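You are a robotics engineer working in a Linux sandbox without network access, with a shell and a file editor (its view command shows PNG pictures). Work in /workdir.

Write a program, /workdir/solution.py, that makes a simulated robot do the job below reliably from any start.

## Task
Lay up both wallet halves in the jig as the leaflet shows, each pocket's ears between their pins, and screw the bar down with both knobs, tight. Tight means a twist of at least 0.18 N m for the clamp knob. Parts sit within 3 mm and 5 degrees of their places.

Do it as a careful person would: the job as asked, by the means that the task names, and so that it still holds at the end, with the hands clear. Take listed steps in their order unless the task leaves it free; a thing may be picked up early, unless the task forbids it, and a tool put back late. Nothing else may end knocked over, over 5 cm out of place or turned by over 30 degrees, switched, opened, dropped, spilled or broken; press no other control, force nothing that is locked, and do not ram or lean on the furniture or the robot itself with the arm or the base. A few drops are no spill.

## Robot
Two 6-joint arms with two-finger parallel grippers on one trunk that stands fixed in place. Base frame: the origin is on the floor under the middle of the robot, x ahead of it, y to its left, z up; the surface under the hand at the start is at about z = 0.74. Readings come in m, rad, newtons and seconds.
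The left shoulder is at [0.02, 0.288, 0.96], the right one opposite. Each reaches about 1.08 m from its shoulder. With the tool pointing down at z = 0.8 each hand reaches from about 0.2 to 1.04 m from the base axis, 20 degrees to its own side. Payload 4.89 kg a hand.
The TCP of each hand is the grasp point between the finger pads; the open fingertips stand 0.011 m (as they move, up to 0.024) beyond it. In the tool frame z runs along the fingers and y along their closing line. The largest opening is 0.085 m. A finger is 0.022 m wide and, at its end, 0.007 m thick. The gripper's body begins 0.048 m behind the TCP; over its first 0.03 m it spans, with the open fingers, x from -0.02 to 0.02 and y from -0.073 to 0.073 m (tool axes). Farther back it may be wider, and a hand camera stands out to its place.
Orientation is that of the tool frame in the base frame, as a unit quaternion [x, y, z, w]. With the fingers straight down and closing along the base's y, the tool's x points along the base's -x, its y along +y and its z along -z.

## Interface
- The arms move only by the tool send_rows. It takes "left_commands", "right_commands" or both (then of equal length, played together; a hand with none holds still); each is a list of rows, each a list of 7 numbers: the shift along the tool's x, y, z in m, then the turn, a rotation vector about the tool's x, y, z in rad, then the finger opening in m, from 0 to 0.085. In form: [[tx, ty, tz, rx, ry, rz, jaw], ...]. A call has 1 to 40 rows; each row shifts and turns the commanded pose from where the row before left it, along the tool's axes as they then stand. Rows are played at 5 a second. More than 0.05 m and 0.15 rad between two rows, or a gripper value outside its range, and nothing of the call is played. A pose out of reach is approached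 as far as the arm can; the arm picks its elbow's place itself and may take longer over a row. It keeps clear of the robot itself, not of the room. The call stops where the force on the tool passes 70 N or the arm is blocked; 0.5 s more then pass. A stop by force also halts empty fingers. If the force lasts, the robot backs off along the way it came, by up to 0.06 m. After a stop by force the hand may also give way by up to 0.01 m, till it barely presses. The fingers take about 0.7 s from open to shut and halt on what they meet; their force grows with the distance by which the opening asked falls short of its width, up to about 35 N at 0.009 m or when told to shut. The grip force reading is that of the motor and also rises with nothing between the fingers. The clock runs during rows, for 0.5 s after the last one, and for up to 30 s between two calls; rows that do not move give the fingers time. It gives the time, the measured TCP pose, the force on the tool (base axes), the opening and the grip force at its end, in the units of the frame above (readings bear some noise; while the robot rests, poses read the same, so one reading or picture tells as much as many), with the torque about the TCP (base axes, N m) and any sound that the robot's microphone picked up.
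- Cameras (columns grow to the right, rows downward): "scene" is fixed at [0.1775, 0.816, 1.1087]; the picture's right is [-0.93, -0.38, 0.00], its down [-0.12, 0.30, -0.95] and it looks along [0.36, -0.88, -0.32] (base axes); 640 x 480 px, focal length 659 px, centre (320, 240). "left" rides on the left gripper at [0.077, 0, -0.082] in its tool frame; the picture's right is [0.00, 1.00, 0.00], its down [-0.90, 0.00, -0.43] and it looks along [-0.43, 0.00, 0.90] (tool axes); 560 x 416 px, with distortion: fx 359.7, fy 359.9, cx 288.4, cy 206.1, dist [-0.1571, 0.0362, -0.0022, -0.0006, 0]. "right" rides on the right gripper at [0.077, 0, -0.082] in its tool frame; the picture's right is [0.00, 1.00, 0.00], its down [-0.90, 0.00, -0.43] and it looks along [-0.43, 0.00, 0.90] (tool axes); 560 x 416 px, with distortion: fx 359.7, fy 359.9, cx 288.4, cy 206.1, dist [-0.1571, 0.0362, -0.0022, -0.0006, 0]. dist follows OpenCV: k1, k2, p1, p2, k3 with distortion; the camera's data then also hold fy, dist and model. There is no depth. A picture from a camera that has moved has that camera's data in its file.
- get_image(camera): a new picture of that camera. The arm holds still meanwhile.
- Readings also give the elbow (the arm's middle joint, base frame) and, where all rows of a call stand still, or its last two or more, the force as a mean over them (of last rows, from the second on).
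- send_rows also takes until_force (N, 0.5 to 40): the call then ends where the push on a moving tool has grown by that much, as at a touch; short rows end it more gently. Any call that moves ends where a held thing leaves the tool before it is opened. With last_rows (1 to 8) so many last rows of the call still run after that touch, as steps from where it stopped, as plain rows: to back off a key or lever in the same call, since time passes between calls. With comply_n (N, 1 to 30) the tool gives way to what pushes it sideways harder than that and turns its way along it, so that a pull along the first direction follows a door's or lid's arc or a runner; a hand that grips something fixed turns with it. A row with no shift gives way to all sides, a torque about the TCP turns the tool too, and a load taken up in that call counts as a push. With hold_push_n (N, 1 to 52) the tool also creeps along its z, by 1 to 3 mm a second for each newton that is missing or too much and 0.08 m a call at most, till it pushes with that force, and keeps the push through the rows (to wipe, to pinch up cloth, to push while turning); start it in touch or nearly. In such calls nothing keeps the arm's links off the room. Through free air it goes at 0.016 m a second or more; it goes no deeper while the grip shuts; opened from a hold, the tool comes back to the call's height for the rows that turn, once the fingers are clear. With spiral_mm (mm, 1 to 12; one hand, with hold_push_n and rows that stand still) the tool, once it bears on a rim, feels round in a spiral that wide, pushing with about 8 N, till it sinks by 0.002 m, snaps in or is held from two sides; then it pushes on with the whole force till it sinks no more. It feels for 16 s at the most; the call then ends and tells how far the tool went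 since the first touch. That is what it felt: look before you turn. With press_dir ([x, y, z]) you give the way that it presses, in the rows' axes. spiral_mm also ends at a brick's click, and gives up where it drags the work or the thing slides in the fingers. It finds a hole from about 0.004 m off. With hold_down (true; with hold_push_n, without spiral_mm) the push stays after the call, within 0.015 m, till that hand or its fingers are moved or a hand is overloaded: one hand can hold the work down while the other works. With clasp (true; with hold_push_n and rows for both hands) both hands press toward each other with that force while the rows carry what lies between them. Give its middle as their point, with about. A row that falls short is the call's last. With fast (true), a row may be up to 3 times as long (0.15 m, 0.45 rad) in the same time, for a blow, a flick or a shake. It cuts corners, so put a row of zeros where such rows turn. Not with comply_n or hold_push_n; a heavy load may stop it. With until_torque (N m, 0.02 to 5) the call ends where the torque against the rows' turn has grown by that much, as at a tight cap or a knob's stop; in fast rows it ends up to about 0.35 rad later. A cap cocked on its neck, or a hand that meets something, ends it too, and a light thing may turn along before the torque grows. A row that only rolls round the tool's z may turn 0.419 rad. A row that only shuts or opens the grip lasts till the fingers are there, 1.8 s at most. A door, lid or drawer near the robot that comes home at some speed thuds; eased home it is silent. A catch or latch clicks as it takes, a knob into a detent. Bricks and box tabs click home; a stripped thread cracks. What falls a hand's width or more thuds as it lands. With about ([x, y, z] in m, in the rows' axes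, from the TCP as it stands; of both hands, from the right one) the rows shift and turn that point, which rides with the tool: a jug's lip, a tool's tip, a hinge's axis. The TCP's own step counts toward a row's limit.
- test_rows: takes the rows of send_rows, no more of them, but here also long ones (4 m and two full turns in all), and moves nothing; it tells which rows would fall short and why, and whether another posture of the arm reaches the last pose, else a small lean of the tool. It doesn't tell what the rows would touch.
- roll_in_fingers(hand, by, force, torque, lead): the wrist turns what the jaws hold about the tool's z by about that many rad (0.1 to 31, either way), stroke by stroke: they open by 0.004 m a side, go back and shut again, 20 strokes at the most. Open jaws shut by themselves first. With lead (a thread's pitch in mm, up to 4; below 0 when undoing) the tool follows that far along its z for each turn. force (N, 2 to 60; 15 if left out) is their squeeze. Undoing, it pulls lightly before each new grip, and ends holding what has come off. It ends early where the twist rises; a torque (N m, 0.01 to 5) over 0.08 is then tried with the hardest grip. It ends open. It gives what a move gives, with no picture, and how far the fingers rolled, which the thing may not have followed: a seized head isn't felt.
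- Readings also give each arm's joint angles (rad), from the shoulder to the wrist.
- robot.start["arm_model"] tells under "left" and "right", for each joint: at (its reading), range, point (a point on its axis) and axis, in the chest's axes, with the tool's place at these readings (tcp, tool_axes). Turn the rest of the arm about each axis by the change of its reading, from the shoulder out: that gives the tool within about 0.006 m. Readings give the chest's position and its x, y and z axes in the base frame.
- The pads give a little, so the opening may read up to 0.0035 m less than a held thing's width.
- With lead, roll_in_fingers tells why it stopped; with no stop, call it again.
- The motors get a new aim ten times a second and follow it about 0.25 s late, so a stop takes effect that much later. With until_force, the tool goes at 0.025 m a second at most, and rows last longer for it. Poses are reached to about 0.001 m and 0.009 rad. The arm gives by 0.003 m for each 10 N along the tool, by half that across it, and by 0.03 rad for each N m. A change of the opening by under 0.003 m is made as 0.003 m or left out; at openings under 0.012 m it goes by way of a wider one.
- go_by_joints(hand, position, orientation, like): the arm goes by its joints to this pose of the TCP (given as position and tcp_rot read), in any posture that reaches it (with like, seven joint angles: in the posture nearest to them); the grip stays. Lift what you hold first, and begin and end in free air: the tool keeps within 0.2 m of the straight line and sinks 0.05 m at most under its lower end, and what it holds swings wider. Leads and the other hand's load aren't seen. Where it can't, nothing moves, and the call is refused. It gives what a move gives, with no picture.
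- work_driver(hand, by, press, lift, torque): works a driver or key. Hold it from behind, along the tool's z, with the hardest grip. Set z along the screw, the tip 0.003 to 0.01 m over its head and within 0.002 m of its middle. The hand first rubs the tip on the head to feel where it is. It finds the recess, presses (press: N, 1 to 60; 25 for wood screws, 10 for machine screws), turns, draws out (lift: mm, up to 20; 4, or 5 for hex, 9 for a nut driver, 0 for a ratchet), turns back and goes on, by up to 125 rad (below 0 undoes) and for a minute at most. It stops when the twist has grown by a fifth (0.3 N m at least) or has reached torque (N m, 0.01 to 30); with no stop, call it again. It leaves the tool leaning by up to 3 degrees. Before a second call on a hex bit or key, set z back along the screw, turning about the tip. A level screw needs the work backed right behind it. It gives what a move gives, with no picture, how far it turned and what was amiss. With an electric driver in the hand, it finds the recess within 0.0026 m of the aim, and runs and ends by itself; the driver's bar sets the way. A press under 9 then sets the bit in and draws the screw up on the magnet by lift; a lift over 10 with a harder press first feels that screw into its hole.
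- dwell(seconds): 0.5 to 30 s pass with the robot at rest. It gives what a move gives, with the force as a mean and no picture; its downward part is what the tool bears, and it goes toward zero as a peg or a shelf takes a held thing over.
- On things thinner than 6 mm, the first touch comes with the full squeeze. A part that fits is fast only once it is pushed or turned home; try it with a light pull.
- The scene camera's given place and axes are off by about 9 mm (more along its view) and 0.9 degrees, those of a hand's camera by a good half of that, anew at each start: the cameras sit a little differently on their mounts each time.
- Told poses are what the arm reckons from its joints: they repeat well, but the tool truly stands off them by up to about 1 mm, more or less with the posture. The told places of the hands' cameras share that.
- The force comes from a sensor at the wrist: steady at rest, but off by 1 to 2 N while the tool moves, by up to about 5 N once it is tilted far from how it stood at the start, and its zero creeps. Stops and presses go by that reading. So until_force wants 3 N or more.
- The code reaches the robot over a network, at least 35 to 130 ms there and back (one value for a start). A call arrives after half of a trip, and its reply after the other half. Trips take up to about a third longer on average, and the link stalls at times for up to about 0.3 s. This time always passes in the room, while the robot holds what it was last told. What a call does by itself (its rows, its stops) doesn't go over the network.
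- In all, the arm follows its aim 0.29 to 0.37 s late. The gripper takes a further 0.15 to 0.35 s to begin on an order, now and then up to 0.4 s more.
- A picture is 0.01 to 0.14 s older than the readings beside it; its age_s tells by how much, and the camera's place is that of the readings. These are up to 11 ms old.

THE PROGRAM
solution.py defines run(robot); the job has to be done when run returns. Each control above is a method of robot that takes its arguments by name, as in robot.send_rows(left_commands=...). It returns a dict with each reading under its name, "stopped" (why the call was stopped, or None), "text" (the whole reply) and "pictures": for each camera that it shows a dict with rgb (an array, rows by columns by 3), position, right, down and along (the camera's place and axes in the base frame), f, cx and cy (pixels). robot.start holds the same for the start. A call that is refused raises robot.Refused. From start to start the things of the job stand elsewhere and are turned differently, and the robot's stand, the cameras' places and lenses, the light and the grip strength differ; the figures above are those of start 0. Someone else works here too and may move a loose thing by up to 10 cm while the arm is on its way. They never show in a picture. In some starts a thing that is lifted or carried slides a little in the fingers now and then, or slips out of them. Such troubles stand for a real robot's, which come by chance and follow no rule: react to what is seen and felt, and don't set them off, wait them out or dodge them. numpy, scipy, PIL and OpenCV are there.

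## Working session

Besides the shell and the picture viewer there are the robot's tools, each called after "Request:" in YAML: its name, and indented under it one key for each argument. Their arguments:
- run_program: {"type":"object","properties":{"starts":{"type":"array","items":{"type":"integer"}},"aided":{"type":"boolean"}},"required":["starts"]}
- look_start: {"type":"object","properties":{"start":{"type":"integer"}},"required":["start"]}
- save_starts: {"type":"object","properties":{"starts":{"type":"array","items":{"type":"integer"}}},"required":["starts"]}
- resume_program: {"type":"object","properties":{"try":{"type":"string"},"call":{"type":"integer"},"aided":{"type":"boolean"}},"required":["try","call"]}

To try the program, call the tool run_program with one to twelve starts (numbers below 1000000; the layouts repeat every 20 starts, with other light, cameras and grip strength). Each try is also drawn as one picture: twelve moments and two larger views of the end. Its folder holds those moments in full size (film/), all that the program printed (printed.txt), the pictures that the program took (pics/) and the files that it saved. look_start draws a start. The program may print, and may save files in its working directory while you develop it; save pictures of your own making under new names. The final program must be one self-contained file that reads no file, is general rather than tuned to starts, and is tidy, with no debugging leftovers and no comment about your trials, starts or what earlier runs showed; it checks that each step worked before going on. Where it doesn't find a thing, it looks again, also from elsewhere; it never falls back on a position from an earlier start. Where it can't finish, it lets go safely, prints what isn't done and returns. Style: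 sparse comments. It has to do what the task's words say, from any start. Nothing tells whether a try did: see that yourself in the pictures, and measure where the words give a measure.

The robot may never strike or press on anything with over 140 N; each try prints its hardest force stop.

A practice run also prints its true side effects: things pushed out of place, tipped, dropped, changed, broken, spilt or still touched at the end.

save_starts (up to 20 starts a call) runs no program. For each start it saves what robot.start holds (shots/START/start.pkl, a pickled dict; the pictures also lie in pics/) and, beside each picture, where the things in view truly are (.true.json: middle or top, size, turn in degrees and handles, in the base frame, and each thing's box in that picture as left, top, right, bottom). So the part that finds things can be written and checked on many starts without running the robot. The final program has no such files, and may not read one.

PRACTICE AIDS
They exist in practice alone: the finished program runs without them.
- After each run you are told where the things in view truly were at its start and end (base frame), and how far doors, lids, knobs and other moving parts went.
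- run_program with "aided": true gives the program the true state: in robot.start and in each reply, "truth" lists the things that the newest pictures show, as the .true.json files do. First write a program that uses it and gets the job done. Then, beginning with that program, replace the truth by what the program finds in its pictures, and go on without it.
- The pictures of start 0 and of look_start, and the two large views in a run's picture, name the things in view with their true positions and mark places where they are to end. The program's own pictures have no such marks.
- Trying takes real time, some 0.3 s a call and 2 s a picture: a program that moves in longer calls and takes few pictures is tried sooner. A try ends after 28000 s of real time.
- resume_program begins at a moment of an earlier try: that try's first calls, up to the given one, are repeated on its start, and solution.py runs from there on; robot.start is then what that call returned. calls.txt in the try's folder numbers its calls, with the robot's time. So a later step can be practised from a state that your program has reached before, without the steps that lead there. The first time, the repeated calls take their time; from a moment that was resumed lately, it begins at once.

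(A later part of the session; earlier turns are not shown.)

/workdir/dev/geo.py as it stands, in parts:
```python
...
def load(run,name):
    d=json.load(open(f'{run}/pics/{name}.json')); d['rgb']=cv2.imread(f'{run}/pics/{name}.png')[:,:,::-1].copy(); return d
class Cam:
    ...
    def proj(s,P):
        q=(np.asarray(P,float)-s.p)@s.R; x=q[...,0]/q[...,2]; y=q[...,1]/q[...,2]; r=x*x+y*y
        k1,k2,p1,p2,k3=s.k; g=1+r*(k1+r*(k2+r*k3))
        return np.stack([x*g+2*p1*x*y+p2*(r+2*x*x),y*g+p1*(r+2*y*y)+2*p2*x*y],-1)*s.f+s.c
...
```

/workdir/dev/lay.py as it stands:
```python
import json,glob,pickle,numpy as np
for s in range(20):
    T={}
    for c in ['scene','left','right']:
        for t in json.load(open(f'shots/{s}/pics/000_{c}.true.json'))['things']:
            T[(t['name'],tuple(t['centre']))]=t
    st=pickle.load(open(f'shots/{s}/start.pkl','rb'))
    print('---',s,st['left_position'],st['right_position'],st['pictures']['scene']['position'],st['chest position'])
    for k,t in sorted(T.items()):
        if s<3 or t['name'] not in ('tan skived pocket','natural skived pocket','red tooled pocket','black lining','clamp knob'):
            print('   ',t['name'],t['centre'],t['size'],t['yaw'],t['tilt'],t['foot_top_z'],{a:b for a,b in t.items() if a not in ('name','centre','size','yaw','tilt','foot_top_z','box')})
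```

View /tmp/a.png

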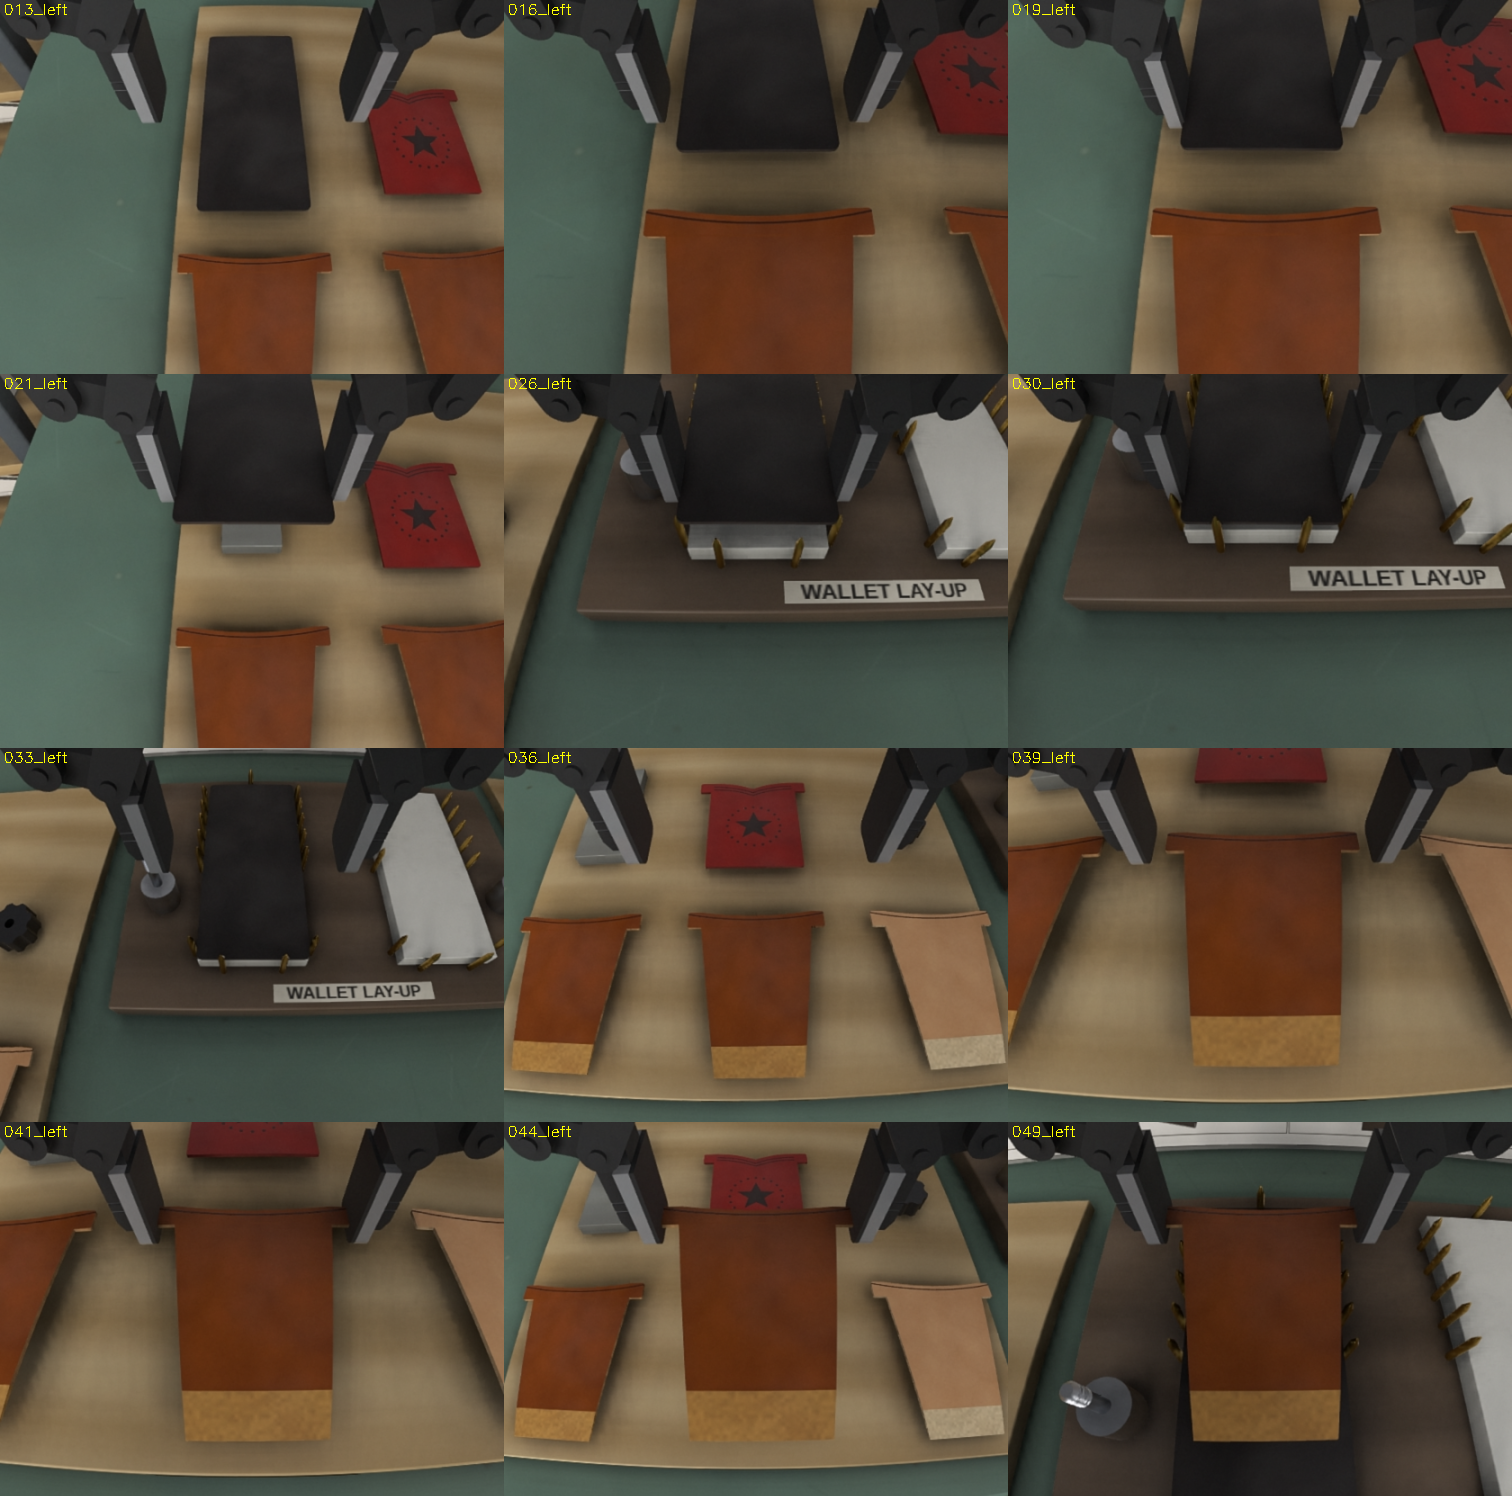

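View /tmp/b.png

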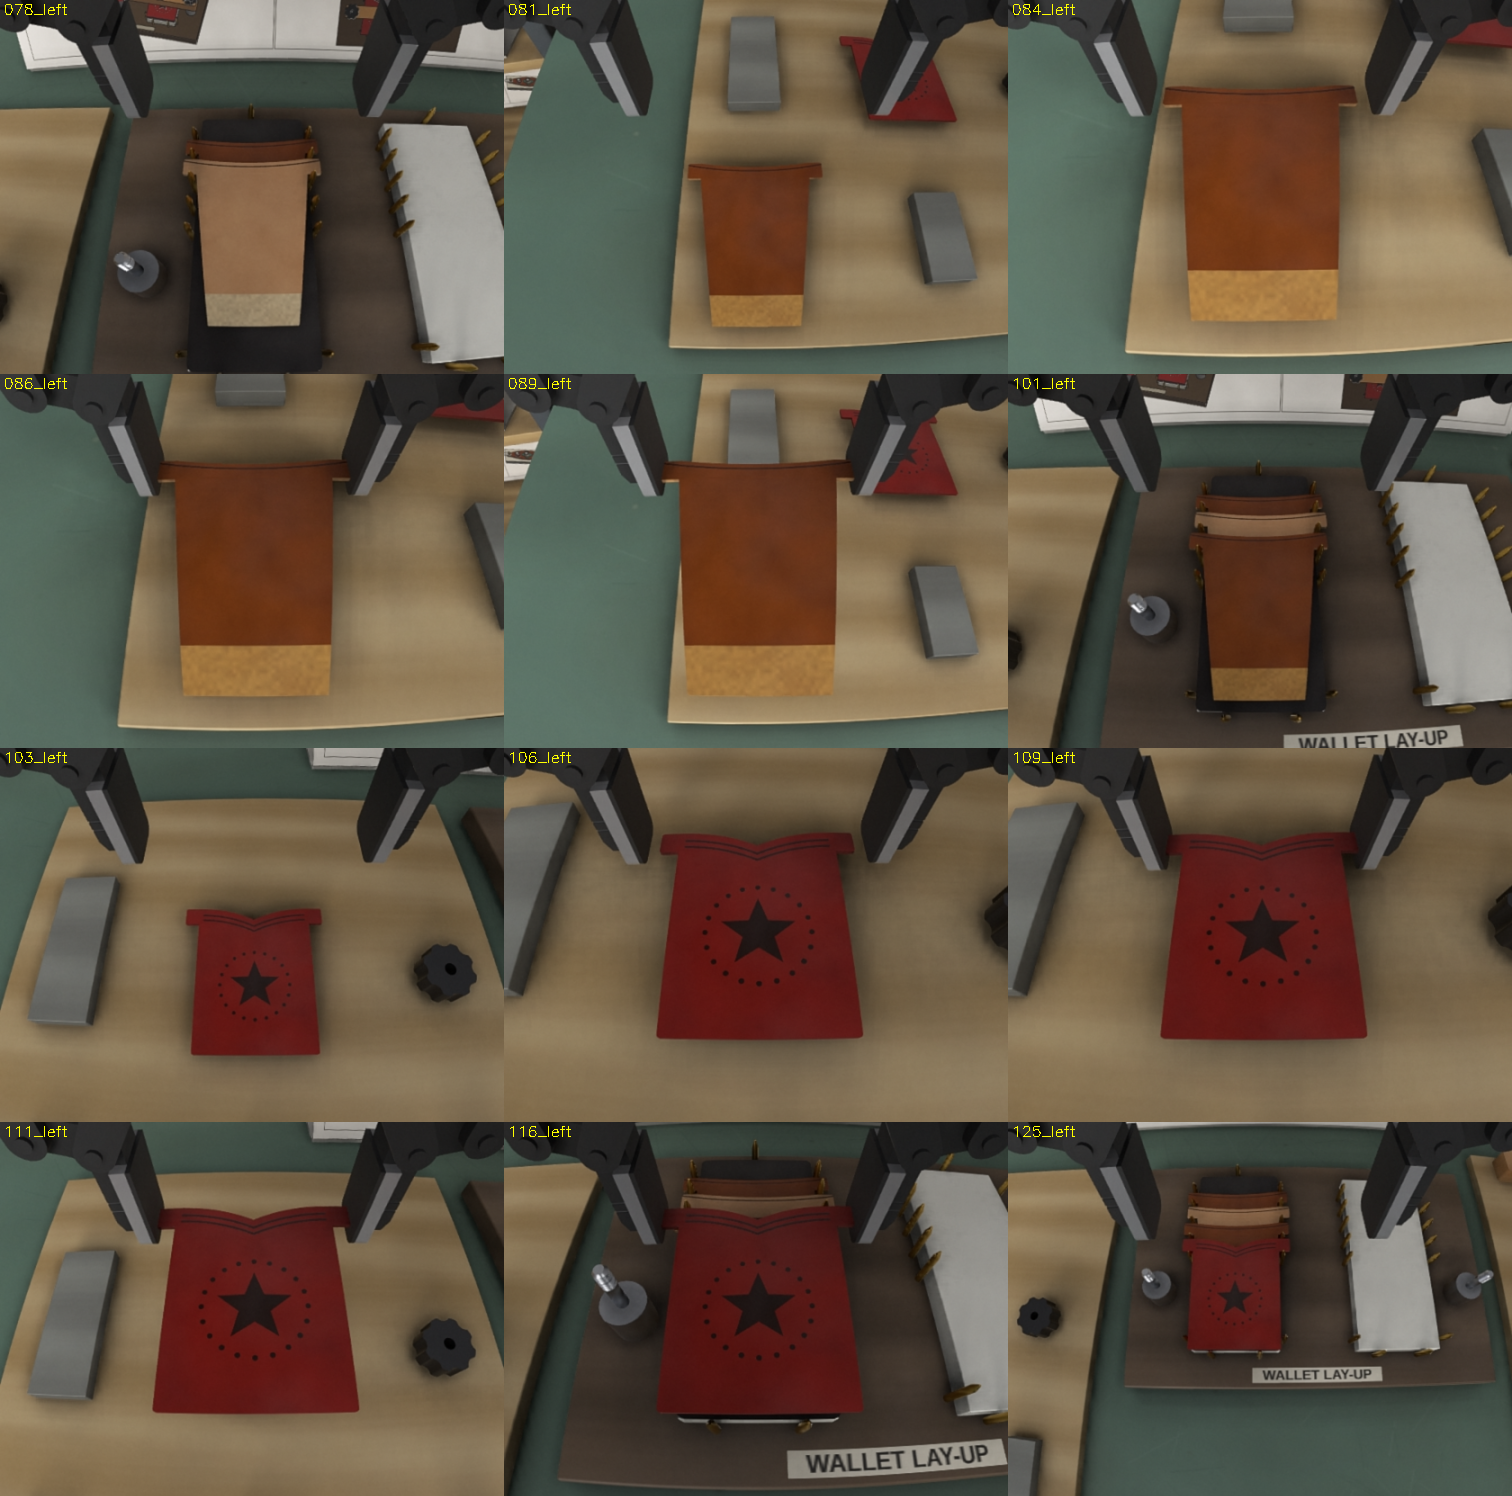

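```bash
cd /workdir; cat shots/3/pics/000_left.true.json | head -c 1800; echo; cat shots/3/pics/000_left.json; python dev/lay.py | grep -E "^---|jig|leaflet|bar|board" | cut -c1-150
```

```text
{"time_s": 0.0, "things": [{"name": "wallet jig", "centre": [0.725, 0.02, 0.77], "size": [0.27, 0.18, 0.06], "yaw": -90.0, "tilt": 0, "foot_top_z": [0.74, 0.8], "box": [-12, 128, 219, 269]}, {"name": "black lining", "centre": [0.715, 0.447, 0.759], "size": [0.06, 0.136, 0.002], "yaw": -88.0, "tilt": 0, "foot_top_z": [0.758, 0.76], "box": [421, 143, 486, 248]}, {"name": "tan skived pocket", "centre": [0.584, 0.341, 0.759], "size": [0.075, 0.086, 0.002], "yaw": -88.0, "tilt": 0, "foot_top_z": [0.758, 0.76], "box": [340, 40, 410, 127]}, {"name": "natural skived pocket", "centre": [0.587, 0.239, 0.759], "size": [0.075, 0.086, 0.002], "yaw": -88.0, "tilt": 0, "foot_top_z": [0.758, 0.76], "box": [247, 43, 317, 129]}, {"name": "tan skived pocket", "centre": [0.581, 0.443, 0.759], "size": [0.075, 0.086, 0.002], "yaw": -88.0, "tilt": 0, "foot_top_z": [0.758, 0.76], "box": [429, 41, 497, 127]}, {"name": "red tooled pocket", "centre": [0.698, 0.345, 0.759], "size": [0.075, 0.078, 0.002], "yaw": -88.0, "tilt": 0, "foot_top_z": [0.758, 0.76], "box": [339, 152, 401, 217]}, {"name": "black lining", "centre": [0.705, -0.405, 0.759], "size": [0.06, 0.136, 0.002], "yaw": -93.0, "tilt": 0, "foot_top_z": [0.758, 0.76]}, {"name": "tan skived pocket", "centre": [0.571, -0.398, 0.759], "size": [0.075, 0.086, 0.002], "yaw": -93.0, "tilt": 0, "foot_top_z": [0.758, 0.76]}, {"name": "natural skived pocket", "centre": [0.581, -0.195, 0.759], "size": [0.075, 0.086, 0.002], "yaw": -93.0, "tilt": 0, "foot_top_z": [0.758, 0.76]}, {"name": "tan skived pocket", "centre": [0.576, -0.296, 0.759], "size": [0.075, 0.086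, 0.002], "yaw": -93.0, "tilt": 0, "foot_top_z": [0.758, 0.76]}, {"name": "red tooled pocket", "centre": [0.689, -0.302, 0.759], "size": [0.075, 0.078, 0.002], "yaw": -93.0, "tilt": 0, "foot_
{"position": [0.5466, 0.2449, 1.1311], "right": [0.0003, 1.0, 0.0009], "down": [0.9023, -0.0007, 0.4312], "along": [0.4312, 0.0008, -0.9023], "f": 359.7, "cx": 288.4, "cy": 206.1, "fy": 359.9, "dist": [-0.1571, 0.0362, -0.0022, -0.0006, 0], "model": "radial", "age_s": 0.032}--- 0 [0.5439, 0.1354, 1.0549] [0.6742, -0.4156, 1.0391] [0.1775 0.816  1.1087] [-0.0001, -0.0002, 0.96]
    clamp bar [0.716, -0.396, 0.757] [0.246, 0.024, 0.016] -93.0 0 [0.749, 0.765] {}
    parts board [0.575, 0.231, 0.749] [0.29, 0.31, 0.018] -93.0 0 [0.74, 0.758] {}
    parts board [0.578, -0.389, 0.749] [0.29, 0.31, 0.018] -93.0 0 [0.74, 0.758] {}
    wallet jig [0.625, -0.08, 0.77] [0.27, 0.18, 0.06] -90.0 0 [0.74, 0.8] {}
--- 1 [0.5344, 0.1701, 1.0691] [0.5932, -0.3027, 1.0338] [0.2738 0.9457 1.1806] [0.0002, 0.0, 0.9599]
    clamp bar [0.613, -0.279, 0.757] [0.246, 0.024, 0.016] -89.0 0 [0.749, 0.765] {}
    parts board [0.475, -0.282, 0.749] [0.29, 0.31, 0.018] -89.0 0 [0.74, 0.758] {}
    wallet jig [0.525, 0.02, 0.77] [0.27, 0.18, 0.06] -90.0 0 [0.74, 0.8] {}
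    wallet leaflet [0.78, 0.021, 0.873] [0.42, 0.193, 0.265] -93.0 0 [0.74, 1.005] {}
--- 2 [0.58, 0.2422, 0.9999] [0.6271, -0.3144, 1.0751] [0.1758 0.8381 1.0627] [0.0001, -0.0002, 0.9601]
    clamp bar [0.823, -0.304, 0.757] [0.246, 0.024, 0.016] -89.0 0 [0.749, 0.765] {}
    parts board [0.685, -0.307, 0.749] [0.29, 0.31, 0.018] -89.0 0 [0.74, 0.758] {}
    parts board [0.692, 0.319, 0.749] [0.29, 0.31, 0.018] -91.0 0 [0.74, 0.758] {}
    wallet jig [0.725, 0.02, 0.77] [0.27, 0.18, 0.06] -90.0 0 [0.74, 0.8] {}
--- 3 [0.6242, 0.244, 1.0503] [0.6767, -0.3223, 1.0347] [0.1028 0.7994 1.2302] [0.0, 0.0, 0.9602]
    clamp bar [0.815, -0.308, 0.757] [0.246, 0.024, 0.016] -93.0 0 [0.749, 0.765] {}
    parts board [0.677, -0.301, 0.749] [0.29, 0.31, 0.018] -93.0 0 [0.74, 0.758] {}
    parts board [0.686, 0.344, 0.749] [0.29, 0.31, 0.018] -88.0 0 [0.74, 0.758] {}
    wallet jig [0.725, 0.02, 0.77] [0.27, 0.18, 0.06] -90.0 0 [0.74, 0.8] {}
--- 4 [0.5932, 0.1696, 1.0913] [0.5693, -0.2076, 1.0717] [0.0304 0.796  1.1753] [-0.0001, -0.0001, 0.96]
    clamp bar [0.768, -0.292, 0.757] [0.246, 0.024, 0.016] -93.0 0 [0.749, 0.765] {}
    parts board [0.63, -0.285, 0.749] [0.29, 0.31, 0.018] -93.0 0 [0.74, 0.758] {}
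    parts board [0.638, 0.338, 0.749] [0.29, 0.31, 0.018] -94.0 0 [0.74, 0.758] {}
    wallet jig [0.675, 0.02, 0.77] [0.27, 0.18, 0.06] -90.0 0 [0.74, 0.8] {}
--- 5 [0.6387, 0.1594, 1.0426] [0.554, -0.2278, 1.022] [-0.0777  0.762   1.3187] [-0.0001, -0.0, 0.96]
    clamp bar [0.623, -0.297, 0.757] [0.246, 0.024, 0.016] -90.0 0 [0.749, 0.765] {}
    parts board [0.485, -0.298, 0.749] [0.29, 0.31, 0.018] -90.0 0 [0.74, 0.758] {}
    wallet jig [0.525, 0.02, 0.77] [0.27, 0.18, 0.06] -90.0 0 [0.74, 0.8] {}
    wallet leaflet [0.779, 0.008, 0.873] [0.42, 0.193, 0.265] -88.0 0 [0.74, 1.005] {}
--- 6 [0.5545, 0.0856, 1.0437] [0.4694, -0.4212, 1.0139] [0.3165 0.8296 1.2169] [-0.0, 0.0001, 0.9599]
    clamp bar [0.682, -0.387, 0.757] [0.246, 0.024, 0.016] -92.0 0 [0.749, 0.765] {}
    parts board [0.526, 0.226, 0.749] [0.29, 0.31, 0.018] -88.0 0 [0.74, 0.758] {}
    parts board [0.544, -0.381, 0.749] [0.29, 0.31, 0.018] -92.0 0 [0.74, 0.758] {}
    wallet jig [0.575, -0.08, 0.77] [0.27, 0.18, 0.06] -90.0 0 [0.74, 0.8] {}
--- 7 [0.6668, 0.1953, 0.9907] [0.5361, -0.2998, 1.0906] [-0.0052  0.6249  1.308 ] [-0.0, 0.0001, 0.9601]
    clamp bar [0.838, -0.335, 0.757] [0.246, 0.024, 0.016] -90.0 0 [0.749, 0.765] {}
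    parts board [0.678, 0.291, 0.749] [0.29, 0.31, 0.018] -91.0 0 [0.74, 0.758] {}
    parts board [0.7, -0.335, 0.749] [0.29, 0.31, 0.018] -90.0 0 [0.74, 0.758] {}
    wallet jig [0.71, -0.084, 0.77] [0.27, 0.18, 0.06] 1.0 0 [0.74, 0.8] {}
--- 8 [0.5895, 0.1804, 1.0772] [0.715, -0.3071, 0.987] [0.1503 0.7848 1.2941] [0.0001, -0.0002, 0.96]
    clamp bar [0.815, -0.292, 0.757] [0.246, 0.024, 0.016] -89.0 0 [0.749, 0.765] {}
    parts board [0.677, -0.294, 0.749] [0.29, 0.31, 0.018] -89.0 0 [0.74, 0.758] {}
    parts board [0.677, 0.336, 0.749] [0.29, 0.31, 0.018] -93.0 0 [0.74, 0.758] {}
    wallet jig [0.725, 0.02, 0.77] [0.27, 0.18, 0.06] -90.0 0 [0.74, 0.8] {}
--- 9 [0.559, 0.0426, 1.0428] [0.5781, -0.4525, 1.0024] [0.3111 0.8698 1.1285] [0.0001, -0.0002, 0.9598]
    clamp bar [0.666, -0.413, 0.757] [0.246, 0.024, 0.016] -93.0 0 [0.749, 0.765] {}
    parts board [0.528, -0.405, 0.749] [0.29, 0.31, 0.018] -93.0 0 [0.74, 0.758] {}
    parts board [0.541, 0.242, 0.749] [0.29, 0.31, 0.018] -93.0 0 [0.74, 0.758] {}
    wallet jig [0.556, -0.114, 0.77] [0.27, 0.18, 0.06] 6.0 0 [0.74, 0.8] {}
--- 10 [0.696, 0.2411, 1.0303] [0.6717, -0.3254, 1.0728] [0.1619 0.8835 1.1587] [-0.0, 0.0001, 0.9598]
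    clamp bar [0.667, -0.302, 0.757] [0.246, 0.024, 0.016] -86.0 0 [0.749, 0.765] {}
    parts board [0.537, 0.331, 0.749] [0.29, 0.31, 0.018] -89.0 0 [0.74, 0.758] {}
    wallet jig [0.575, 0.02, 0.77] [0.27, 0.18, 0.06] -90.0 0 [0.74, 0.8] {}
    wallet leaflet [0.821, -0.001, 0.873] [0.42, 0.193, 0.265] -91.0 0 [0.74, 1.005] {}
--- 11 [0.71, 0.3278, 0.9903] [0.5479, -0.2978, 1.0361] [0.3498 0.8895 1.2006] [0.0, -0.0, 0.96]
    clamp bar [0.81, -0.306, 0.757] [0.246, 0.024, 0.016] -92.0 0 [0.749, 0.765] {}
    parts board [0.672, -0.301, 0.749] [0.29, 0.31, 0.018] -92.0 0 [0.74, 0.758] {}
    parts board [0.698, 0.317, 0.749] [0.29, 0.31, 0.018] -90.0 0 [0.74, 0.758] {}
    wallet jig [0.725, 0.02, 0.77] [0.27, 0.18, 0.06] -90.0 0 [0.74, 0.8] {}
--- 12 [0.6295, 0.2404, 0.99] [0.5553, -0.2337, 1.0101] [0.1952 0.8987 1.2006] [-0.0, 0.0, 0.96]
    clamp bar [0.728, -0.289, 0.757] [0.246, 0.024, 0.016] -91.0 0 [0.749, 0.765] {}
    parts board [0.577, 0.33, 0.749] [0.29, 0.31, 0.018] -93.0 0 [0.74, 0.758] {}
    parts board [0.59, -0.287, 0.749] [0.29, 0.31, 0.018] -91.0 0 [0.74, 0.758] {}
    wallet jig [0.625, 0.02, 0.77] [0.27, 0.18, 0.06] -90.0 0 [0.74, 0.8] {}
--- 13 [0.526, 0.1934, 0.9854] [0.6861, -0.3973, 0.9938] [0.0814 0.8793 1.1184] [0.0, 0.0001, 0.96]
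    clamp bar [0.686, -0.291, 0.757] [0.246, 0.024, 0.016] -91.0 0 [0.749, 0.765] {}
    parts board [0.534, 0.317, 0.749] [0.29, 0.31, 0.018] -90.0 0 [0.74, 0.758] {}
    parts board [0.548, -0.289, 0.749] [0.29, 0.31, 0.018] -91.0 0 [0.74, 0.758] {}
    wallet jig [0.575, 0.02, 0.77] [0.27, 0.18, 0.06] -90.0 0 [0.74, 0.8] {}
--- 14 [0.5437, 0.2474, 1.0558] [0.514, -0.3094, 1.0239] [-0.0535  0.7607  1.3011] [0.0001, -0.0001, 0.9601]
    clamp bar [0.638, -0.285, 0.757] [0.246, 0.024, 0.016] -90.0 0 [0.749, 0.765] {}
    parts board [0.488, 0.321, 0.749] [0.29, 0.31, 0.018] -90.0 0 [0.74, 0.758] {}
    parts board [0.5, -0.285, 0.749] [0.29, 0.31, 0.018] -90.0 0 [0.74, 0.758] {}
    wallet jig [0.525, 0.02, 0.77] [0.27, 0.18, 0.06] -90.0 0 [0.74, 0.8] {}
--- 15 [0.5428, 0.1396, 1.0014] [0.6416, -0.249, 1.0409] [0.199  1.227  1.3478] [0.0001, -0.0001, 0.9599]
    clamp bar [0.718, -0.306, 0.757] [0.246, 0.024, 0.016] -91.0 0 [0.749, 0.765] {}
    parts board [0.58, -0.303, 0.749] [0.29, 0.31, 0.018] -91.0 0 [0.74, 0.758] {}
    parts board [0.589, 0.332, 0.749] [0.29, 0.31, 0.018] -94.0 0 [0.74, 0.758] {}
    wallet jig [0.625, 0.02, 0.77] [0.27, 0.18, 0.06] -90.0 0 [0.74, 0.8] {}
--- 16 [0.515, 0.2209, 1.0693] [0.5605, -0.2721, 1.0667] [-0.0068  0.8137  1.2217] [0.0, -0.0001, 0.9601]
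    clamp bar [0.664, -0.305, 0.757] [0.246, 0.024, 0.016] -88.0 0 [0.749, 0.765] {}
    parts board [0.527, -0.31, 0.749] [0.29, 0.31, 0.018] -88.0 0 [0.74, 0.758] {}
    parts board [0.543, 0.343, 0.749] [0.29, 0.31, 0.018] -92.0 0 [0.74, 0.758] {}
    wallet jig [0.575, 0.02, 0.77] [0.27, 0.18, 0.06] -90.0 0 [0.74, 0.8] {}
--- 17 [0.6463, 0.1967, 1.0782] [0.5295, -0.4015, 1.0795] [0.0678 1.157  1.395 ] [-0.0001, -0.0001, 0.9601]
    clamp bar [0.67, -0.358, 0.757] [0.246, 0.024, 0.016] -93.0 0 [0.749, 0.765] {}
    parts board [0.528, 0.293, 0.749] [0.29, 0.31, 0.018] -92.0 0 [0.74, 0.758] {}
    parts board [0.533, -0.35, 0.749] [0.29, 0.31, 0.018] -93.0 0 [0.74, 0.758] {}
    wallet jig [0.575, -0.03, 0.77] [0.27, 0.18, 0.06] -90.0 0 [0.74, 0.8] {}
--- 18 [0.5212, 0.2052, 1.016] [0.6191, -0.2615, 1.0038] [0.2367 0.8667 1.2377] [0.0002, -0.0, 0.9601]
    clamp bar [0.82, -0.299, 0.757] [0.246, 0.024, 0.016] -92.0 0 [0.749, 0.765] {}
    parts board [0.683, -0.293, 0.749] [0.29, 0.31, 0.018] -92.0 0 [0.74, 0.758] {}
    parts board [0.691, 0.341, 0.749] [0.29, 0.31, 0.018] -93.0 0 [0.74, 0.758] {}
    wallet jig [0.725, 0.02, 0.77] [0.27, 0.18, 0.06] -90.0 0 [0.74, 0.8] {}
--- 19 [0.6433, 0.0675, 0.9907] [0.6053, -0.3487, 1.0233] [0.3827 0.8326 1.0754] [0.0001, -0.0, 0.96]
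    clamp bar [0.768, -0.384, 0.757] [0.246, 0.024, 0.016] -89.0 0 [0.749, 0.765] {}
    parts board [0.63, -0.387, 0.749] [0.29, 0.31, 0.018] -89.0 0 [0.74, 0.758] {}
    parts board [0.645, 0.224, 0.749] [0.29, 0.31, 0.018] -89.0 0 [0.74, 0.758] {}
    wallet jig [0.675, -0.08, 0.77] [0.27, 0.18, 0.06] -90.0 0 [0.74, 0.8] {}
```

```bash
cd /workdir; ls runs/011_start27; grep -v "^INHAND" runs/011_start27/printed.txt | cut -c1-220 | tail -30; echo; grep -v "^INHAND" runs/011_start29/printed.txt | cut -c1-220 | tail -30; cat runs/008_start12/printed.txt | cut -c1-330 | tail -30
```

```text
calls.txt
film
film.png
pic00.pkl
pic01.pkl
pic02.pkl
pic03.pkl
pics
printed.txt
solution.py
MOVED 13 22.7 left black lining release black lining [0.654, -0.083, 0.773] 1.0 -> [0.654, -0.082, 0.768] 1.0 0 tcp [ 0.6547 -0.1272  0.7852]
MOVED 26 47.0 right black lining release black lining [0.766, -0.081, 0.772] 1.0 -> [0.766, -0.081, 0.768] 1.0 0 tcp [ 0.7667 -0.1252  0.7846]
MOVED 39 70.2 left tan skived pocket release tan skived pocket [0.653, -0.068, 0.781] 1.0 -> [0.653, -0.067, 0.775] 1.0 8 tcp [ 0.6528 -0.0383  0.787 ]
MOVED 52 93.2 right tan skived pocket release tan skived pocket [0.763, -0.073, 0.781] 0.0 -> [0.762, -0.073, 0.775] 1.0 11 tcp [ 0.7628 -0.0367  0.7883]
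MOVED 65 115.8 left natural skived pocket release natural skived pocket [0.654, -0.087, 0.778] 1.0 -> [0.654, -0.087, 0.775] 1.0 7 tcp [ 0.6532 -0.0534  0.7875]
MOVED 78 138.9 right natural skived pocket release natural skived pocket [0.766, -0.086, 0.782] 1.0 -> [0.766, -0.086, 0.775] 1.0 11 tcp [ 0.7655 -0.05    0.7877]
MOVED 91 162.1 left tan skived pocket release tan skived pocket [0.653, -0.103, 0.781] 1.0 -> [0.653, -0.102, 0.775] 1.0 7 tcp [ 0.6526 -0.0681  0.7895]
MOVED 104 184.6 right tan skived pocket release tan skived pocket [0.765, -0.099, 0.783] 1.0 -> [0.766, -0.099, 0.776] 0.0 11 tcp [ 0.7647 -0.064   0.7905]
MOVED 117 207.9 left red tooled pocket release red tooled pocket [0.655, -0.112, 0.779] 1.0 -> [0.654, -0.111, 0.775] 1.0 7 tcp [ 0.6538 -0.0808  0.7864]
MOVED 156 275.3 left clamp knob release clamp knob [0.619, -0.048, 0.828] -13.0 -> [0.62, -0.05, 0.788] -13.0 7 tcp [ 0.6179 -0.0487  0.848 ]
LOST right clamp knob carry [0.712, -0.233, 0.757] -90.0 0
LOST right clamp knob carry [0.712, -0.233, 0.757] -90.0 0
give up

MOVED 13 22.5 left black lining release black lining [0.501, -0.118, 0.772] 6.0 -> [0.501, -0.118, 0.768] 6.0 0 tcp [ 0.505  -0.162   0.7847]
MOVED 26 46.7 right black lining release black lining [0.612, -0.105, 0.774] 6.0 -> [0.612, -0.105, 0.768] 6.0 0 tcp [ 0.6157 -0.1502  0.7851]
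MOVED 39 70.1 left tan skived pocket release tan skived pocket [0.499, -0.107, 0.781] 5.0 -> [0.499, -0.108, 0.774] 5.0 10 tcp [ 0.496  -0.0741  0.7891]
MOVED 52 93.4 right tan skived pocket release tan skived pocket [0.609, -0.093, 0.781] 7.0 -> [0.609, -0.093, 0.775] 7.0 8 tcp [ 0.6061 -0.061   0.7905]
MOVED 65 116.7 left natural skived pocket release natural skived pocket [0.499, -0.122, 0.78] 5.0 -> [0.499, -0.122, 0.775] 5.0 10 tcp [ 0.4961 -0.0895  0.7892]
MOVED 78 140.6 right natural skived pocket release natural skived pocket [0.609, -0.11, 0.78] 6.0 -> [0.609, -0.11, 0.776] 6.0 8 tcp [ 0.6067 -0.0758  0.7898]
MOVED 90 163.5 left tan skived pocket lower tan skived pocket [0.499, -0.108, 0.774] 5.0 -> [0.499, -0.109, 0.769] 6.0 0 tcp [ 0.4984 -0.102   0.7851]
MOVED 90 163.5 left tan skived pocket lower natural skived pocket [0.499, -0.122, 0.775] 5.0 -> [0.5, -0.122, 0.778] 5.0 10 tcp [ 0.4984 -0.102   0.7851]
MOVED 91 164.8 left tan skived pocket release natural skived pocket [0.5, -0.122, 0.778] 5.0 -> [0.502, -0.123, 0.772] 6.0 1 tcp [ 0.499  -0.1008  0.7859]
MOVED 91 164.8 left tan skived pocket release tan skived pocket [0.502, -0.131, 0.799] 6.0 -> [0.503, -0.137, 0.775] 6.0 6 tcp [ 0.499  -0.1008  0.7859]
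MOVED 96 173.4 right tan skived pocket descend tan skived pocket [0.503, -0.137, 0.776] 6.0 -> [0.502, -0.135, 0.783] 6.0 17 tcp [ 0.4558 -0.5031  0.7668]
MOVED 97 175.7 right tan skived pocket descend tan skived pocket [0.502, -0.135, 0.783] 6.0 -> [0.502, -0.137, 0.775] 6.0 6 tcp [ 0.4557 -0.5031  0.767 ]
MOVED 98 176.6 right tan skived pocket descend tan skived pocket [0.502, -0.137, 0.775] 6.0 -> [0.502, -0.136, 0.781] 7.0 15 tcp [ 0.4557 -0.5031  0.767 ]
MOVED 99 178.4 right tan skived pocket lift tan skived pocket [0.502, -0.136, 0.781] 7.0 -> [0.502, -0.137, 0.775] 6.0 6 tcp [ 0.4557 -0.5031  0.86  ]
MOVED 104 188.6 right tan skived pocket release tan skived pocket [0.612, -0.124, 0.781] 6.0 -> [0.612, -0.124, 0.776] 6.0 8 tcp [ 0.6093 -0.0901  0.7891]
MOVED 117 212.6 left red tooled pocket release red tooled pocket [0.506, -0.146, 0.781] 7.0 -> [0.506, -0.146, 0.778] 7.0 7 tcp [ 0.5024 -0.1151  0.7902]
MOVED 130 236.4 right red tooled pocket release red tooled pocket [0.613, -0.135, 0.78] 7.0 -> [0.615, -0.134, 0.775] 8.0 7 tcp [ 0.6102 -0.104   0.7876]
MOVED 143 261.5 right clamp bar release red tooled pocket [0.506, -0.146, 0.777] 7.0 -> [0.503, -0.147, 0.774] 7.0 0 tcp [ 0.5583 -0.1359  0.8095]
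MOVED 143 261.5 right clamp bar release clamp bar [0.559, -0.135, 0.79] 6.0 -> [0.559, -0.136, 0.785] 6.0 6 tcp [ 0.5583 -0.1359  0.8095]
MOVED 156 280.3 left clamp knob release clamp knob [0.474, -0.072, 0.83] -15.0 -> [0.473, -0.065, 0.78] -21.0 34 tcp [ 0.4736 -0.0715  0.8491]
LOST right clamp knob carry [0.552, -0.289, 0.757] -27.0 0
roll right [0.6021, -0.0893, 0.8235] [-0.352, 0.936, 0.006, 0.003] None F [-0.4, 0.1, 0.0] [-0.01, -0.04, 0.0] 0.044 0.0 ['fingers rolled: 14.992', 'strokes: 7']
{'stopped': None, 't': 360.5, 'fingers rolled': 14.992, 'strokes': 7}
[{'name': 'clamp knob', 'centre': [0.584, 0.227, 0.757], 'size': [0.029, 0.029, 0.016], 'yaw': -93.0, 'tilt': 0, 'foot_top_z': [0.749, 0.765]}, {'name': 'clamp knob', 'centre': [0.603, -0.09, 0.803], 'size': [0.029, 0.029, 0.016], 'yaw': 132.0, 'tilt': 0, 'foot_top_z': [0.795, 0.811]}]
roll right [0.6016, -0.0895, 0.822] [0.755, 0.655, 0.005, -0.002] None F [0.2, -0.1, 0.1] [0.03, 0.03, -0.02] 0.044 0.1 ['fingers rolled: 14.992', 'strokes: 6']
{'stopped': None, 't': 416.6, 'fingers rolled': 14.992, 'strokes': 6}
[{'name': 'clamp knob', 'centre': [0.584, 0.227, 0.757], 'size': [0.029, 0.029, 0.016], 'yaw': -93.0, 'tilt': 0, 'foot_top_z': [0.749, 0.765]}, {'name': 'clamp knob', 'centre': [0.602, -0.09, 0.801], 'size': [0.029, 0.029, 0.016], 'yaw': -7.0, 'tilt': 0, 'foot_top_z': [0.793, 0.809]}]
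roll right [0.6013, -0.0895, 0.8221] [-0.116, 0.993, 0.009, 0.006] the twist at the wrist rose to the torque asked for F [-0.2, -0.6, 0.2] [0.1, -0.02, -0.05] 0.0432 0.0 ['fingers rolled: 8.046', 'strokes: 5', 'stopped: the twist at the wrist rose to the torque asked for']
{'stopped': 'the twist at the wrist rose to the torque asked for', 't': 465.6, 'fingers rolled': 8.046, 'strokes': 5}
[{'name': 'clamp knob', 'centre': [0.584, 0.227, 0.757], 'size': [0.029, 0.029, 0.016], 'yaw': -93.0, 'tilt': 0, 'foot_top_z': [0.749, 0.765]}, {'name': 'clamp knob', 'centre': [0.602, -0.09, 0.799], 'size': [0.029, 0.029, 0.016], 'yaw': -122.0, 'tilt': 0, 'foot_top_z': [0.791, 0.807]}]
roll right [0.6014, -0.0894, 0.8222] [-0.084, 0.996, 0.007, 0.006] the twist at the wrist rose to the torque asked for F [0.1, -0.4, -0.4] [0.06, 0.03, -0.03] 0.0424 0.0 ['fingers rolled: 0.0', 'strokes: 2', 'stopped: the twist at the wrist rose to the torque asked for']
{'stopped': 'the twist at the wrist rose to the torque asked for', 't': 478.5, 'fingers rolled': 0.0, 'strokes': 2}
[{'name': 'clamp knob', 'centre': [0.584, 0.227, 0.757], 'size': [0.029, 0.029, 0.016], 'yaw': -93.0, 'tilt': 0, 'foot_top_z': [0.749, 0.765]}, {'name': 'clamp knob', 'centre': [0.602, -0.09, 0.799], 'size': [0.029, 0.029, 0.016], 'yaw': -126.0, 'tilt': 0, 'foot_top_z': [0.791, 0.807]}]
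```

```bash
cd /workdir; sed -n 128,175p runs/011_start27/calls.txt | cut -c1-260; python - <<'E'
import pickle
for s in (7,):
    st=pickle.load(open(f'shots/{s}/start.pkl','rb'))
    print(st.keys()); print(st['arm_model'])
E
```

```text
128 227.3 s send_rows
129 231.0 s send_rows
130 232.2 s send_rows
131 233.5 s send_rows
132 236.9 s send_rows
133 240.0 s send_rows
134 240.9 s send_rows
135 242.4 s send_rows
136 243.7 s send_rows
137 244.7 s send_rows
138 246.4 s send_rows
139 249.5 s send_rows
140 250.4 s send_rows
141 251.6 s send_rows
142 255.4 s send_rows
143 257.4 s send_rows
144 258.7 s send_rows
145 259.8 s send_rows
146 261.6 s send_rows
147 262.5 s send_rows
148 264.0 s send_rows
149 265.5 s send_rows
150 266.5 s send_rows
151 268.2 s send_rows
152 270.9 s send_rows
153 271.8 s send_rows
154 272.8 s send_rows
155 274.0 s send_rows
156 275.3 s send_rows
157 276.8 s send_rows
158 279.9 s send_rows
159 281.5 s send_rows
160 282.4 s send_rows
161 283.3 s send_rows
162 284.6 s send_rows
163 285.6 s send_rows
164 286.5 s send_rows
165 286.5 s get_image
166 286.6 s get_image
167 288.2 s send_rows
168 289.1 s send_rows
169 290.0 s send_rows
170 291.4 s send_rows
171 292.3 s send_rows
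172 293.2 s send_rows
173 293.3 s get_image
174 293.3 s get_image
175 294.3 s send_rows
dict_keys(['stopped', 'text', 't', 'left_position', 'left_tcp_rot', 'left_force', 'left_ft_torque', 'left_finger_gap', 'left_gripper_force', 'left_joint angles', 'left_elbow', 'right_position', 'right_tcp_rot', 'right_force', 'right_ft_torque', 'right_finger_gap', 'right_gripper_force', 'right_joint angles', 'right_elbow', 'chest position', 'chest axes', 'pictures', 'arm_model'])
{'left': {'at': [0.14608, 0.38537, 0.0, 1.49959, 1.886, 1.57062, 0.14521], 'range': [[-2.96706, 2.96706], [-1.65806, 1.95477], [0.0, 0.0], [0.03491, 2.86234], [-1.15192, 4.76475], [-2.96706, 2.96706], [-3.05433, 3.05433]], 'point': [[0.06, 0.42, 0.0], [0.0399, 0.2835, 0.0], [0.0399, 0.2835, 0.0], [0.217, 0.3898, 0.3938], [0.5859, 0.3356, 0.2727], [0.5674, 0.2099, 0.2727], [0.6664, 0.1953, 0.1728]], 'axis': [[0.0, 0.0, -1.0], [0.1455, 0.9894, 0.0], [0.0, 0.0, 0.0], [0.1455, 0.9894, 0.0], [-0.1455, -0.9894, 0.0], [0.9894, -0.1455, 0.001], [-0.001, 0.0002, 1.0]], 'slides': [False, False, False, False, False, False, False], 'tcp': [0.6666, 0.1953, 0.0308], 'tool_axes': [[-1.0, 0.0009, -0.001], [0.0009, 1.0, -0.0002], [0.001, -0.0002, -1.0]]}, 'right': {'at': [-0.02897, -0.0377, 0.0, 1.74149, 1.70396, 1.57062, -0.02915], 'range': [[-2.96706, 2.96706], [-1.65806, 1.95477], [0.0, 0.0], [0.03491, 2.86234], [-1.15192, 4.76475], [-2.96706, 2.96706], [-3.05433, 3.05433]], 'point': [[0.06, -0.42, 0.0], [0.064, -0.2821, 0.0], [0.064, -0.2821, 0.0], [0.0442, -0.4125, 0.4247], [0.4326, -0.4238, 0.3727], [0.4363, -0.2968, 0.3727], [0.5362, -0.2997, 0.2726]], 'axis': [[0.0, 0.0, 1.0], [0.0289, 0.9996, 0.0], [0.0, 0.0, 0.0], [0.0289, 0.9996, 0.0], [-0.0289, -0.9996, 0.0], [-0.9996, 0.0289, 0.0], [0.0, 0.0001, -1.0]], 'slides':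 [False, False, False, False, False, False, False], 'tcp': [0.5362, -0.2997, 0.1306], 'tool_axes': [[-1.0, -0.0002, 0.0], [-0.0002, 1.0, 0.0001], [0.0, 0.0001, -1.0]]}}
```

View /workdir/runs/011_start27/film.png

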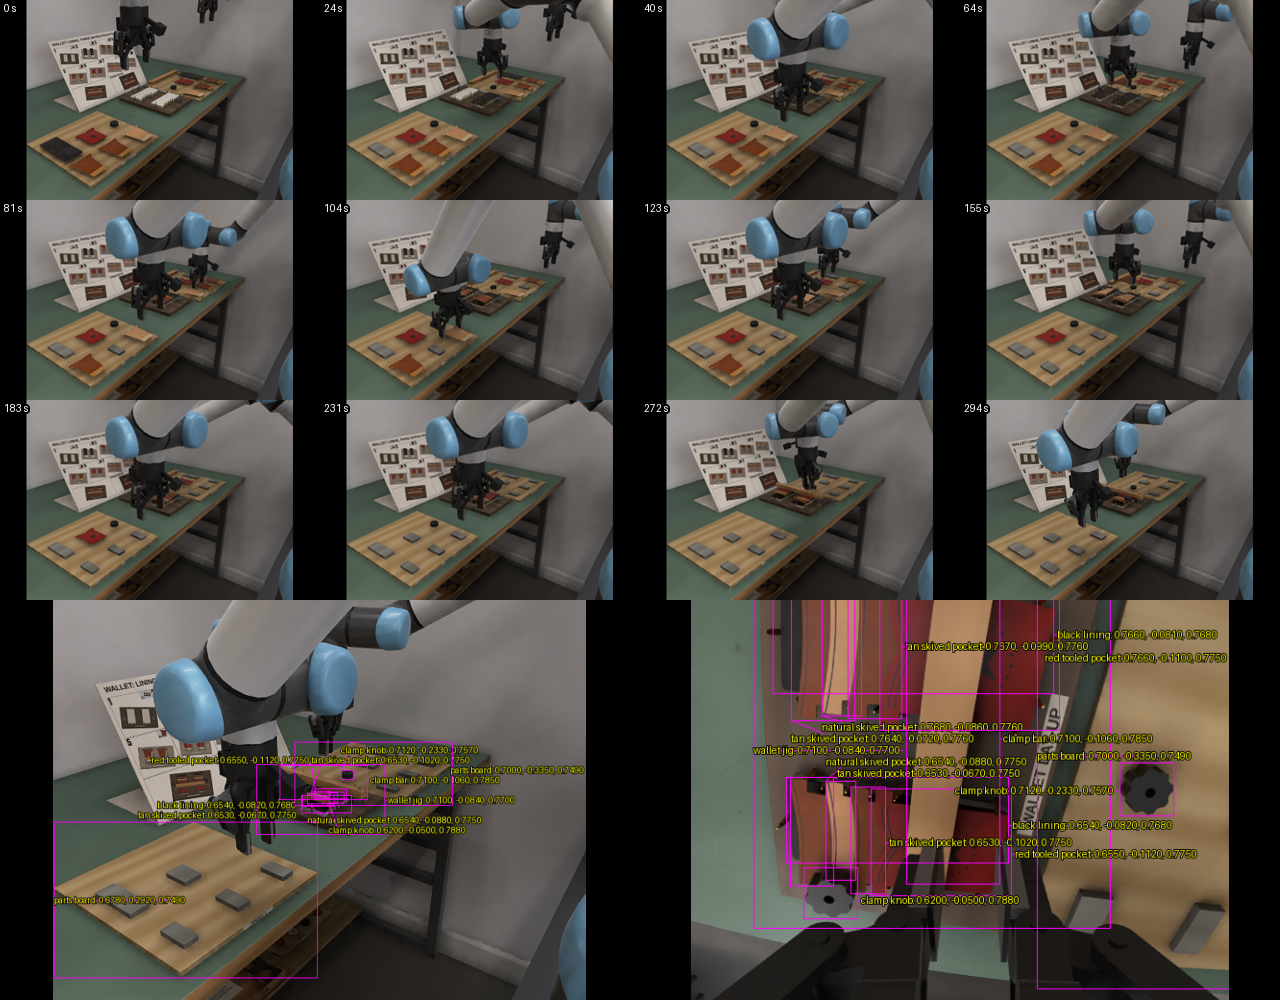

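```bash
cd /workdir/dev; cat > col.py <<'E'
from geo import *
import collections
S=collections.defaultdict(list)
for s in range(20):
  st=pickle.load(open(f'../shots/{s}/start.pkl','rb'))
  for c in ('left','right'):
    cam=Cam(st['pictures'][c]); 
    if s<4: print(s,c,(cam.p-np.array(st[c+'_position'])).round(4),cam.R[:,2].round(4),cam.f,cam.c,cam.k,st[c+'_tcp_rot'])
    for t in json.load(open(f'../shots/{s}/pics/000_{c}.true.json'))['things']:
        th=np.radians(t['yaw']+90); R=np.array([[np.cos(th),-np.sin(th)],[np.sin(th),np.cos(th)]])
        spots={'wallet jig':[('bed',0,.056,.767,.012),('bed',0,-.056,.767,.012),('plate',0,0,.757,.008)],'parts board':[('board',-.02,.0,.749,.004),('board',.1,0,.749,.008),('table',-.17,0,.74,.005)],
          'clamp bar':[('bar',0,0,.765,.003)],'clamp knob':[('knob',0,0,.765,.007)],'red tooled pocket':[('red',-.025,0,.76,.008)],'black lining':[('lining',0,0,.76,.012)],'tan skived pocket':[('tan',0,0,.76,.01)],'natural skived pocket':[('nat',0,0,.76,.01)]}.get(t['name'],[])
        for n,u,v,z,r in spots:
            g=np.linspace(-r,r,7); P=np.array([[*(t['centre'][:2]+R@[u+a,v+b]),z] for a in g for b in g]); uv=cam.proj(P)
            if uv.min()<5 or uv[:,0].max()>554 or uv[:,1].max()>270: continue
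            col=np.median(cam.rgb[uv[:,1].astype(int),uv[:,0].astype(int)],0)
            S[n].append(col)
for n,v in S.items():
    v=np.log(np.array(v)+8); f=np.c_[np.exp(v.mean(1))-8,v[:,0]-v[:,1],v[:,1]-v[:,2]]
    print(n,len(v),np.median(np.exp(v)-8,0).round(),'L',np.percentile(f[:,0],[0,10,50,90,100]).round(),'a',np.percentile(f[:,1],[0,10,50,90,100]).round(2),'b',np.percentile(f[:,2],[0,10,50,90,100]).round(2))
E
python col.py; python - <<'E'
import cv2,numpy as np
ims=[cv2.resize(cv2.imread(f'/workdir/shots/{s}/pics/000_right.png')[::-1,::-1],None,fx=.55,fy=.55,interpolation=cv2.INTER_AREA) for s in range(20)]
cv2.imwrite('/tmp/a.png',np.vstack([np.hstack(ims[i:i+5]) for i in range(0,20,5)]))
E
```

```text
0 left [-0.0782  0.0004  0.0812] [ 4.308e-01  2.000e-04 -9.024e-01] [359.7 359.9] [288.4 206.1] [-0.1571  0.0362 -0.0022 -0.0006  0.    ] [0.0, 1.0, 0.0, 0.0]
0 right [-0.0759  0.0006  0.0819] [ 4.310e-01  1.000e-04 -9.023e-01] [359.7 359.9] [288.4 206.1] [-0.1571  0.0362 -0.0022 -0.0006  0.    ] [0.0, 1.0, 0.0, 0.0]
1 left [-0.0766  0.0012  0.081 ] [ 4.293e-01  8.000e-04 -9.032e-01] [359.7 359.9] [288.4 206.1] [-0.1571  0.0362 -0.0022 -0.0006  0.    ] [-0.001, 1.0, 0.0, -0.001]
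1 right [-0.0764 -0.001   0.0818] [ 0.4308  0.0016 -0.9024] [359.7 359.9] [288.4 206.1] [-0.1571  0.0362 -0.0022 -0.0006  0.    ] [0.001, 1.0, 0.001, 0.0]
2 left [-0.0764  0.0008  0.0811] [ 4.307e-01  1.000e-04 -9.025e-01] [359.7 359.9] [288.4 206.1] [-0.1571  0.0362 -0.0022 -0.0006  0.    ] [-0.002, 1.0, 0.0, 0.0]
2 right [-0.077  -0.0008  0.0815] [ 0.4323 -0.0014 -0.9017] [359.7 359.9] [288.4 206.1] [-0.1571  0.0362 -0.0022 -0.0006  0.    ] [0.001, 1.0, 0.0, 0.001]
3 left [-0.0776  0.0009  0.0808] [ 4.312e-01  7.000e-04 -9.023e-01] [359.7 359.9] [288.4 206.1] [-0.1571  0.0362 -0.0022 -0.0006  0.    ] [0.0, 1.0, 0.0, 0.001]
3 right [-0.0759 -0.0001  0.0818] [ 4.296e-01  4.000e-04 -9.030e-01] [359.7 359.9] [288.4 206.1] [-0.1571  0.0362 -0.0022 -0.0006  0.    ] [0.001, 1.0, 0.0, 0.0]
bed 40 [198. 200. 185.] L [147. 165. 196. 213. 225.] a [-0.08 -0.03  0.02  0.07  0.13] b [-0.04  0.04  0.07  0.11  0.15]
plate 26 [87. 71. 56.] L [50. 54. 71. 78. 84.] a [0.08 0.12 0.18 0.23 0.26] b [0.1  0.17 0.21 0.24 0.25]
lining 31 [36. 32. 30.] L [23. 25. 33. 38. 40.] a [-0.02  0.04  0.08  0.15  0.17] b [-0.04  0.    0.05  0.09  0.13]
tan 35 [107.  55.  31.] L [39. 48. 58. 69. 82.] a [0.47 0.53 0.6  0.65 0.69] b [0.27 0.41 0.49 0.59 0.72]
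nat 19 [180. 135.  93.] L [102. 106. 133. 150. 154.] a [0.18 0.21 0.27 0.32 0.37] b [0.25 0.3  0.34 0.37 0.42]
red 33 [116.  37.  32.] L [34. 39. 53. 60. 75.] a [0.64 0.86 1.07 1.16 1.18] b [0.02 0.06 0.12 0.16 0.21]
knob 34 [54. 52. 51.] L [34. 36. 53. 61. 84.] a [-0.06 -0.02  0.03  0.07  0.15] b [-0.07 -0.02  0.02  0.06  0.1 ]
board 63 [129.  73.  58.] L [ 36.  44.  77. 133. 147.] a [0.09 0.13 0.23 1.07 1.13] b [0.   0.09 0.27 0.37 0.41]
bar 15 [169. 128.  85.] L [ 96. 105. 123. 133. 144.] a [0.22 0.23 0.25 0.3  0.34] b [0.32 0.33 0.37 0.42 0.43]
table 6 [79. 89. 74.] L [ 59.  68.  80. 102. 104.] a [-0.19 -0.19 -0.14 -0.07 -0.06] b [0.12 0.13 0.16 0.2  0.23]
```

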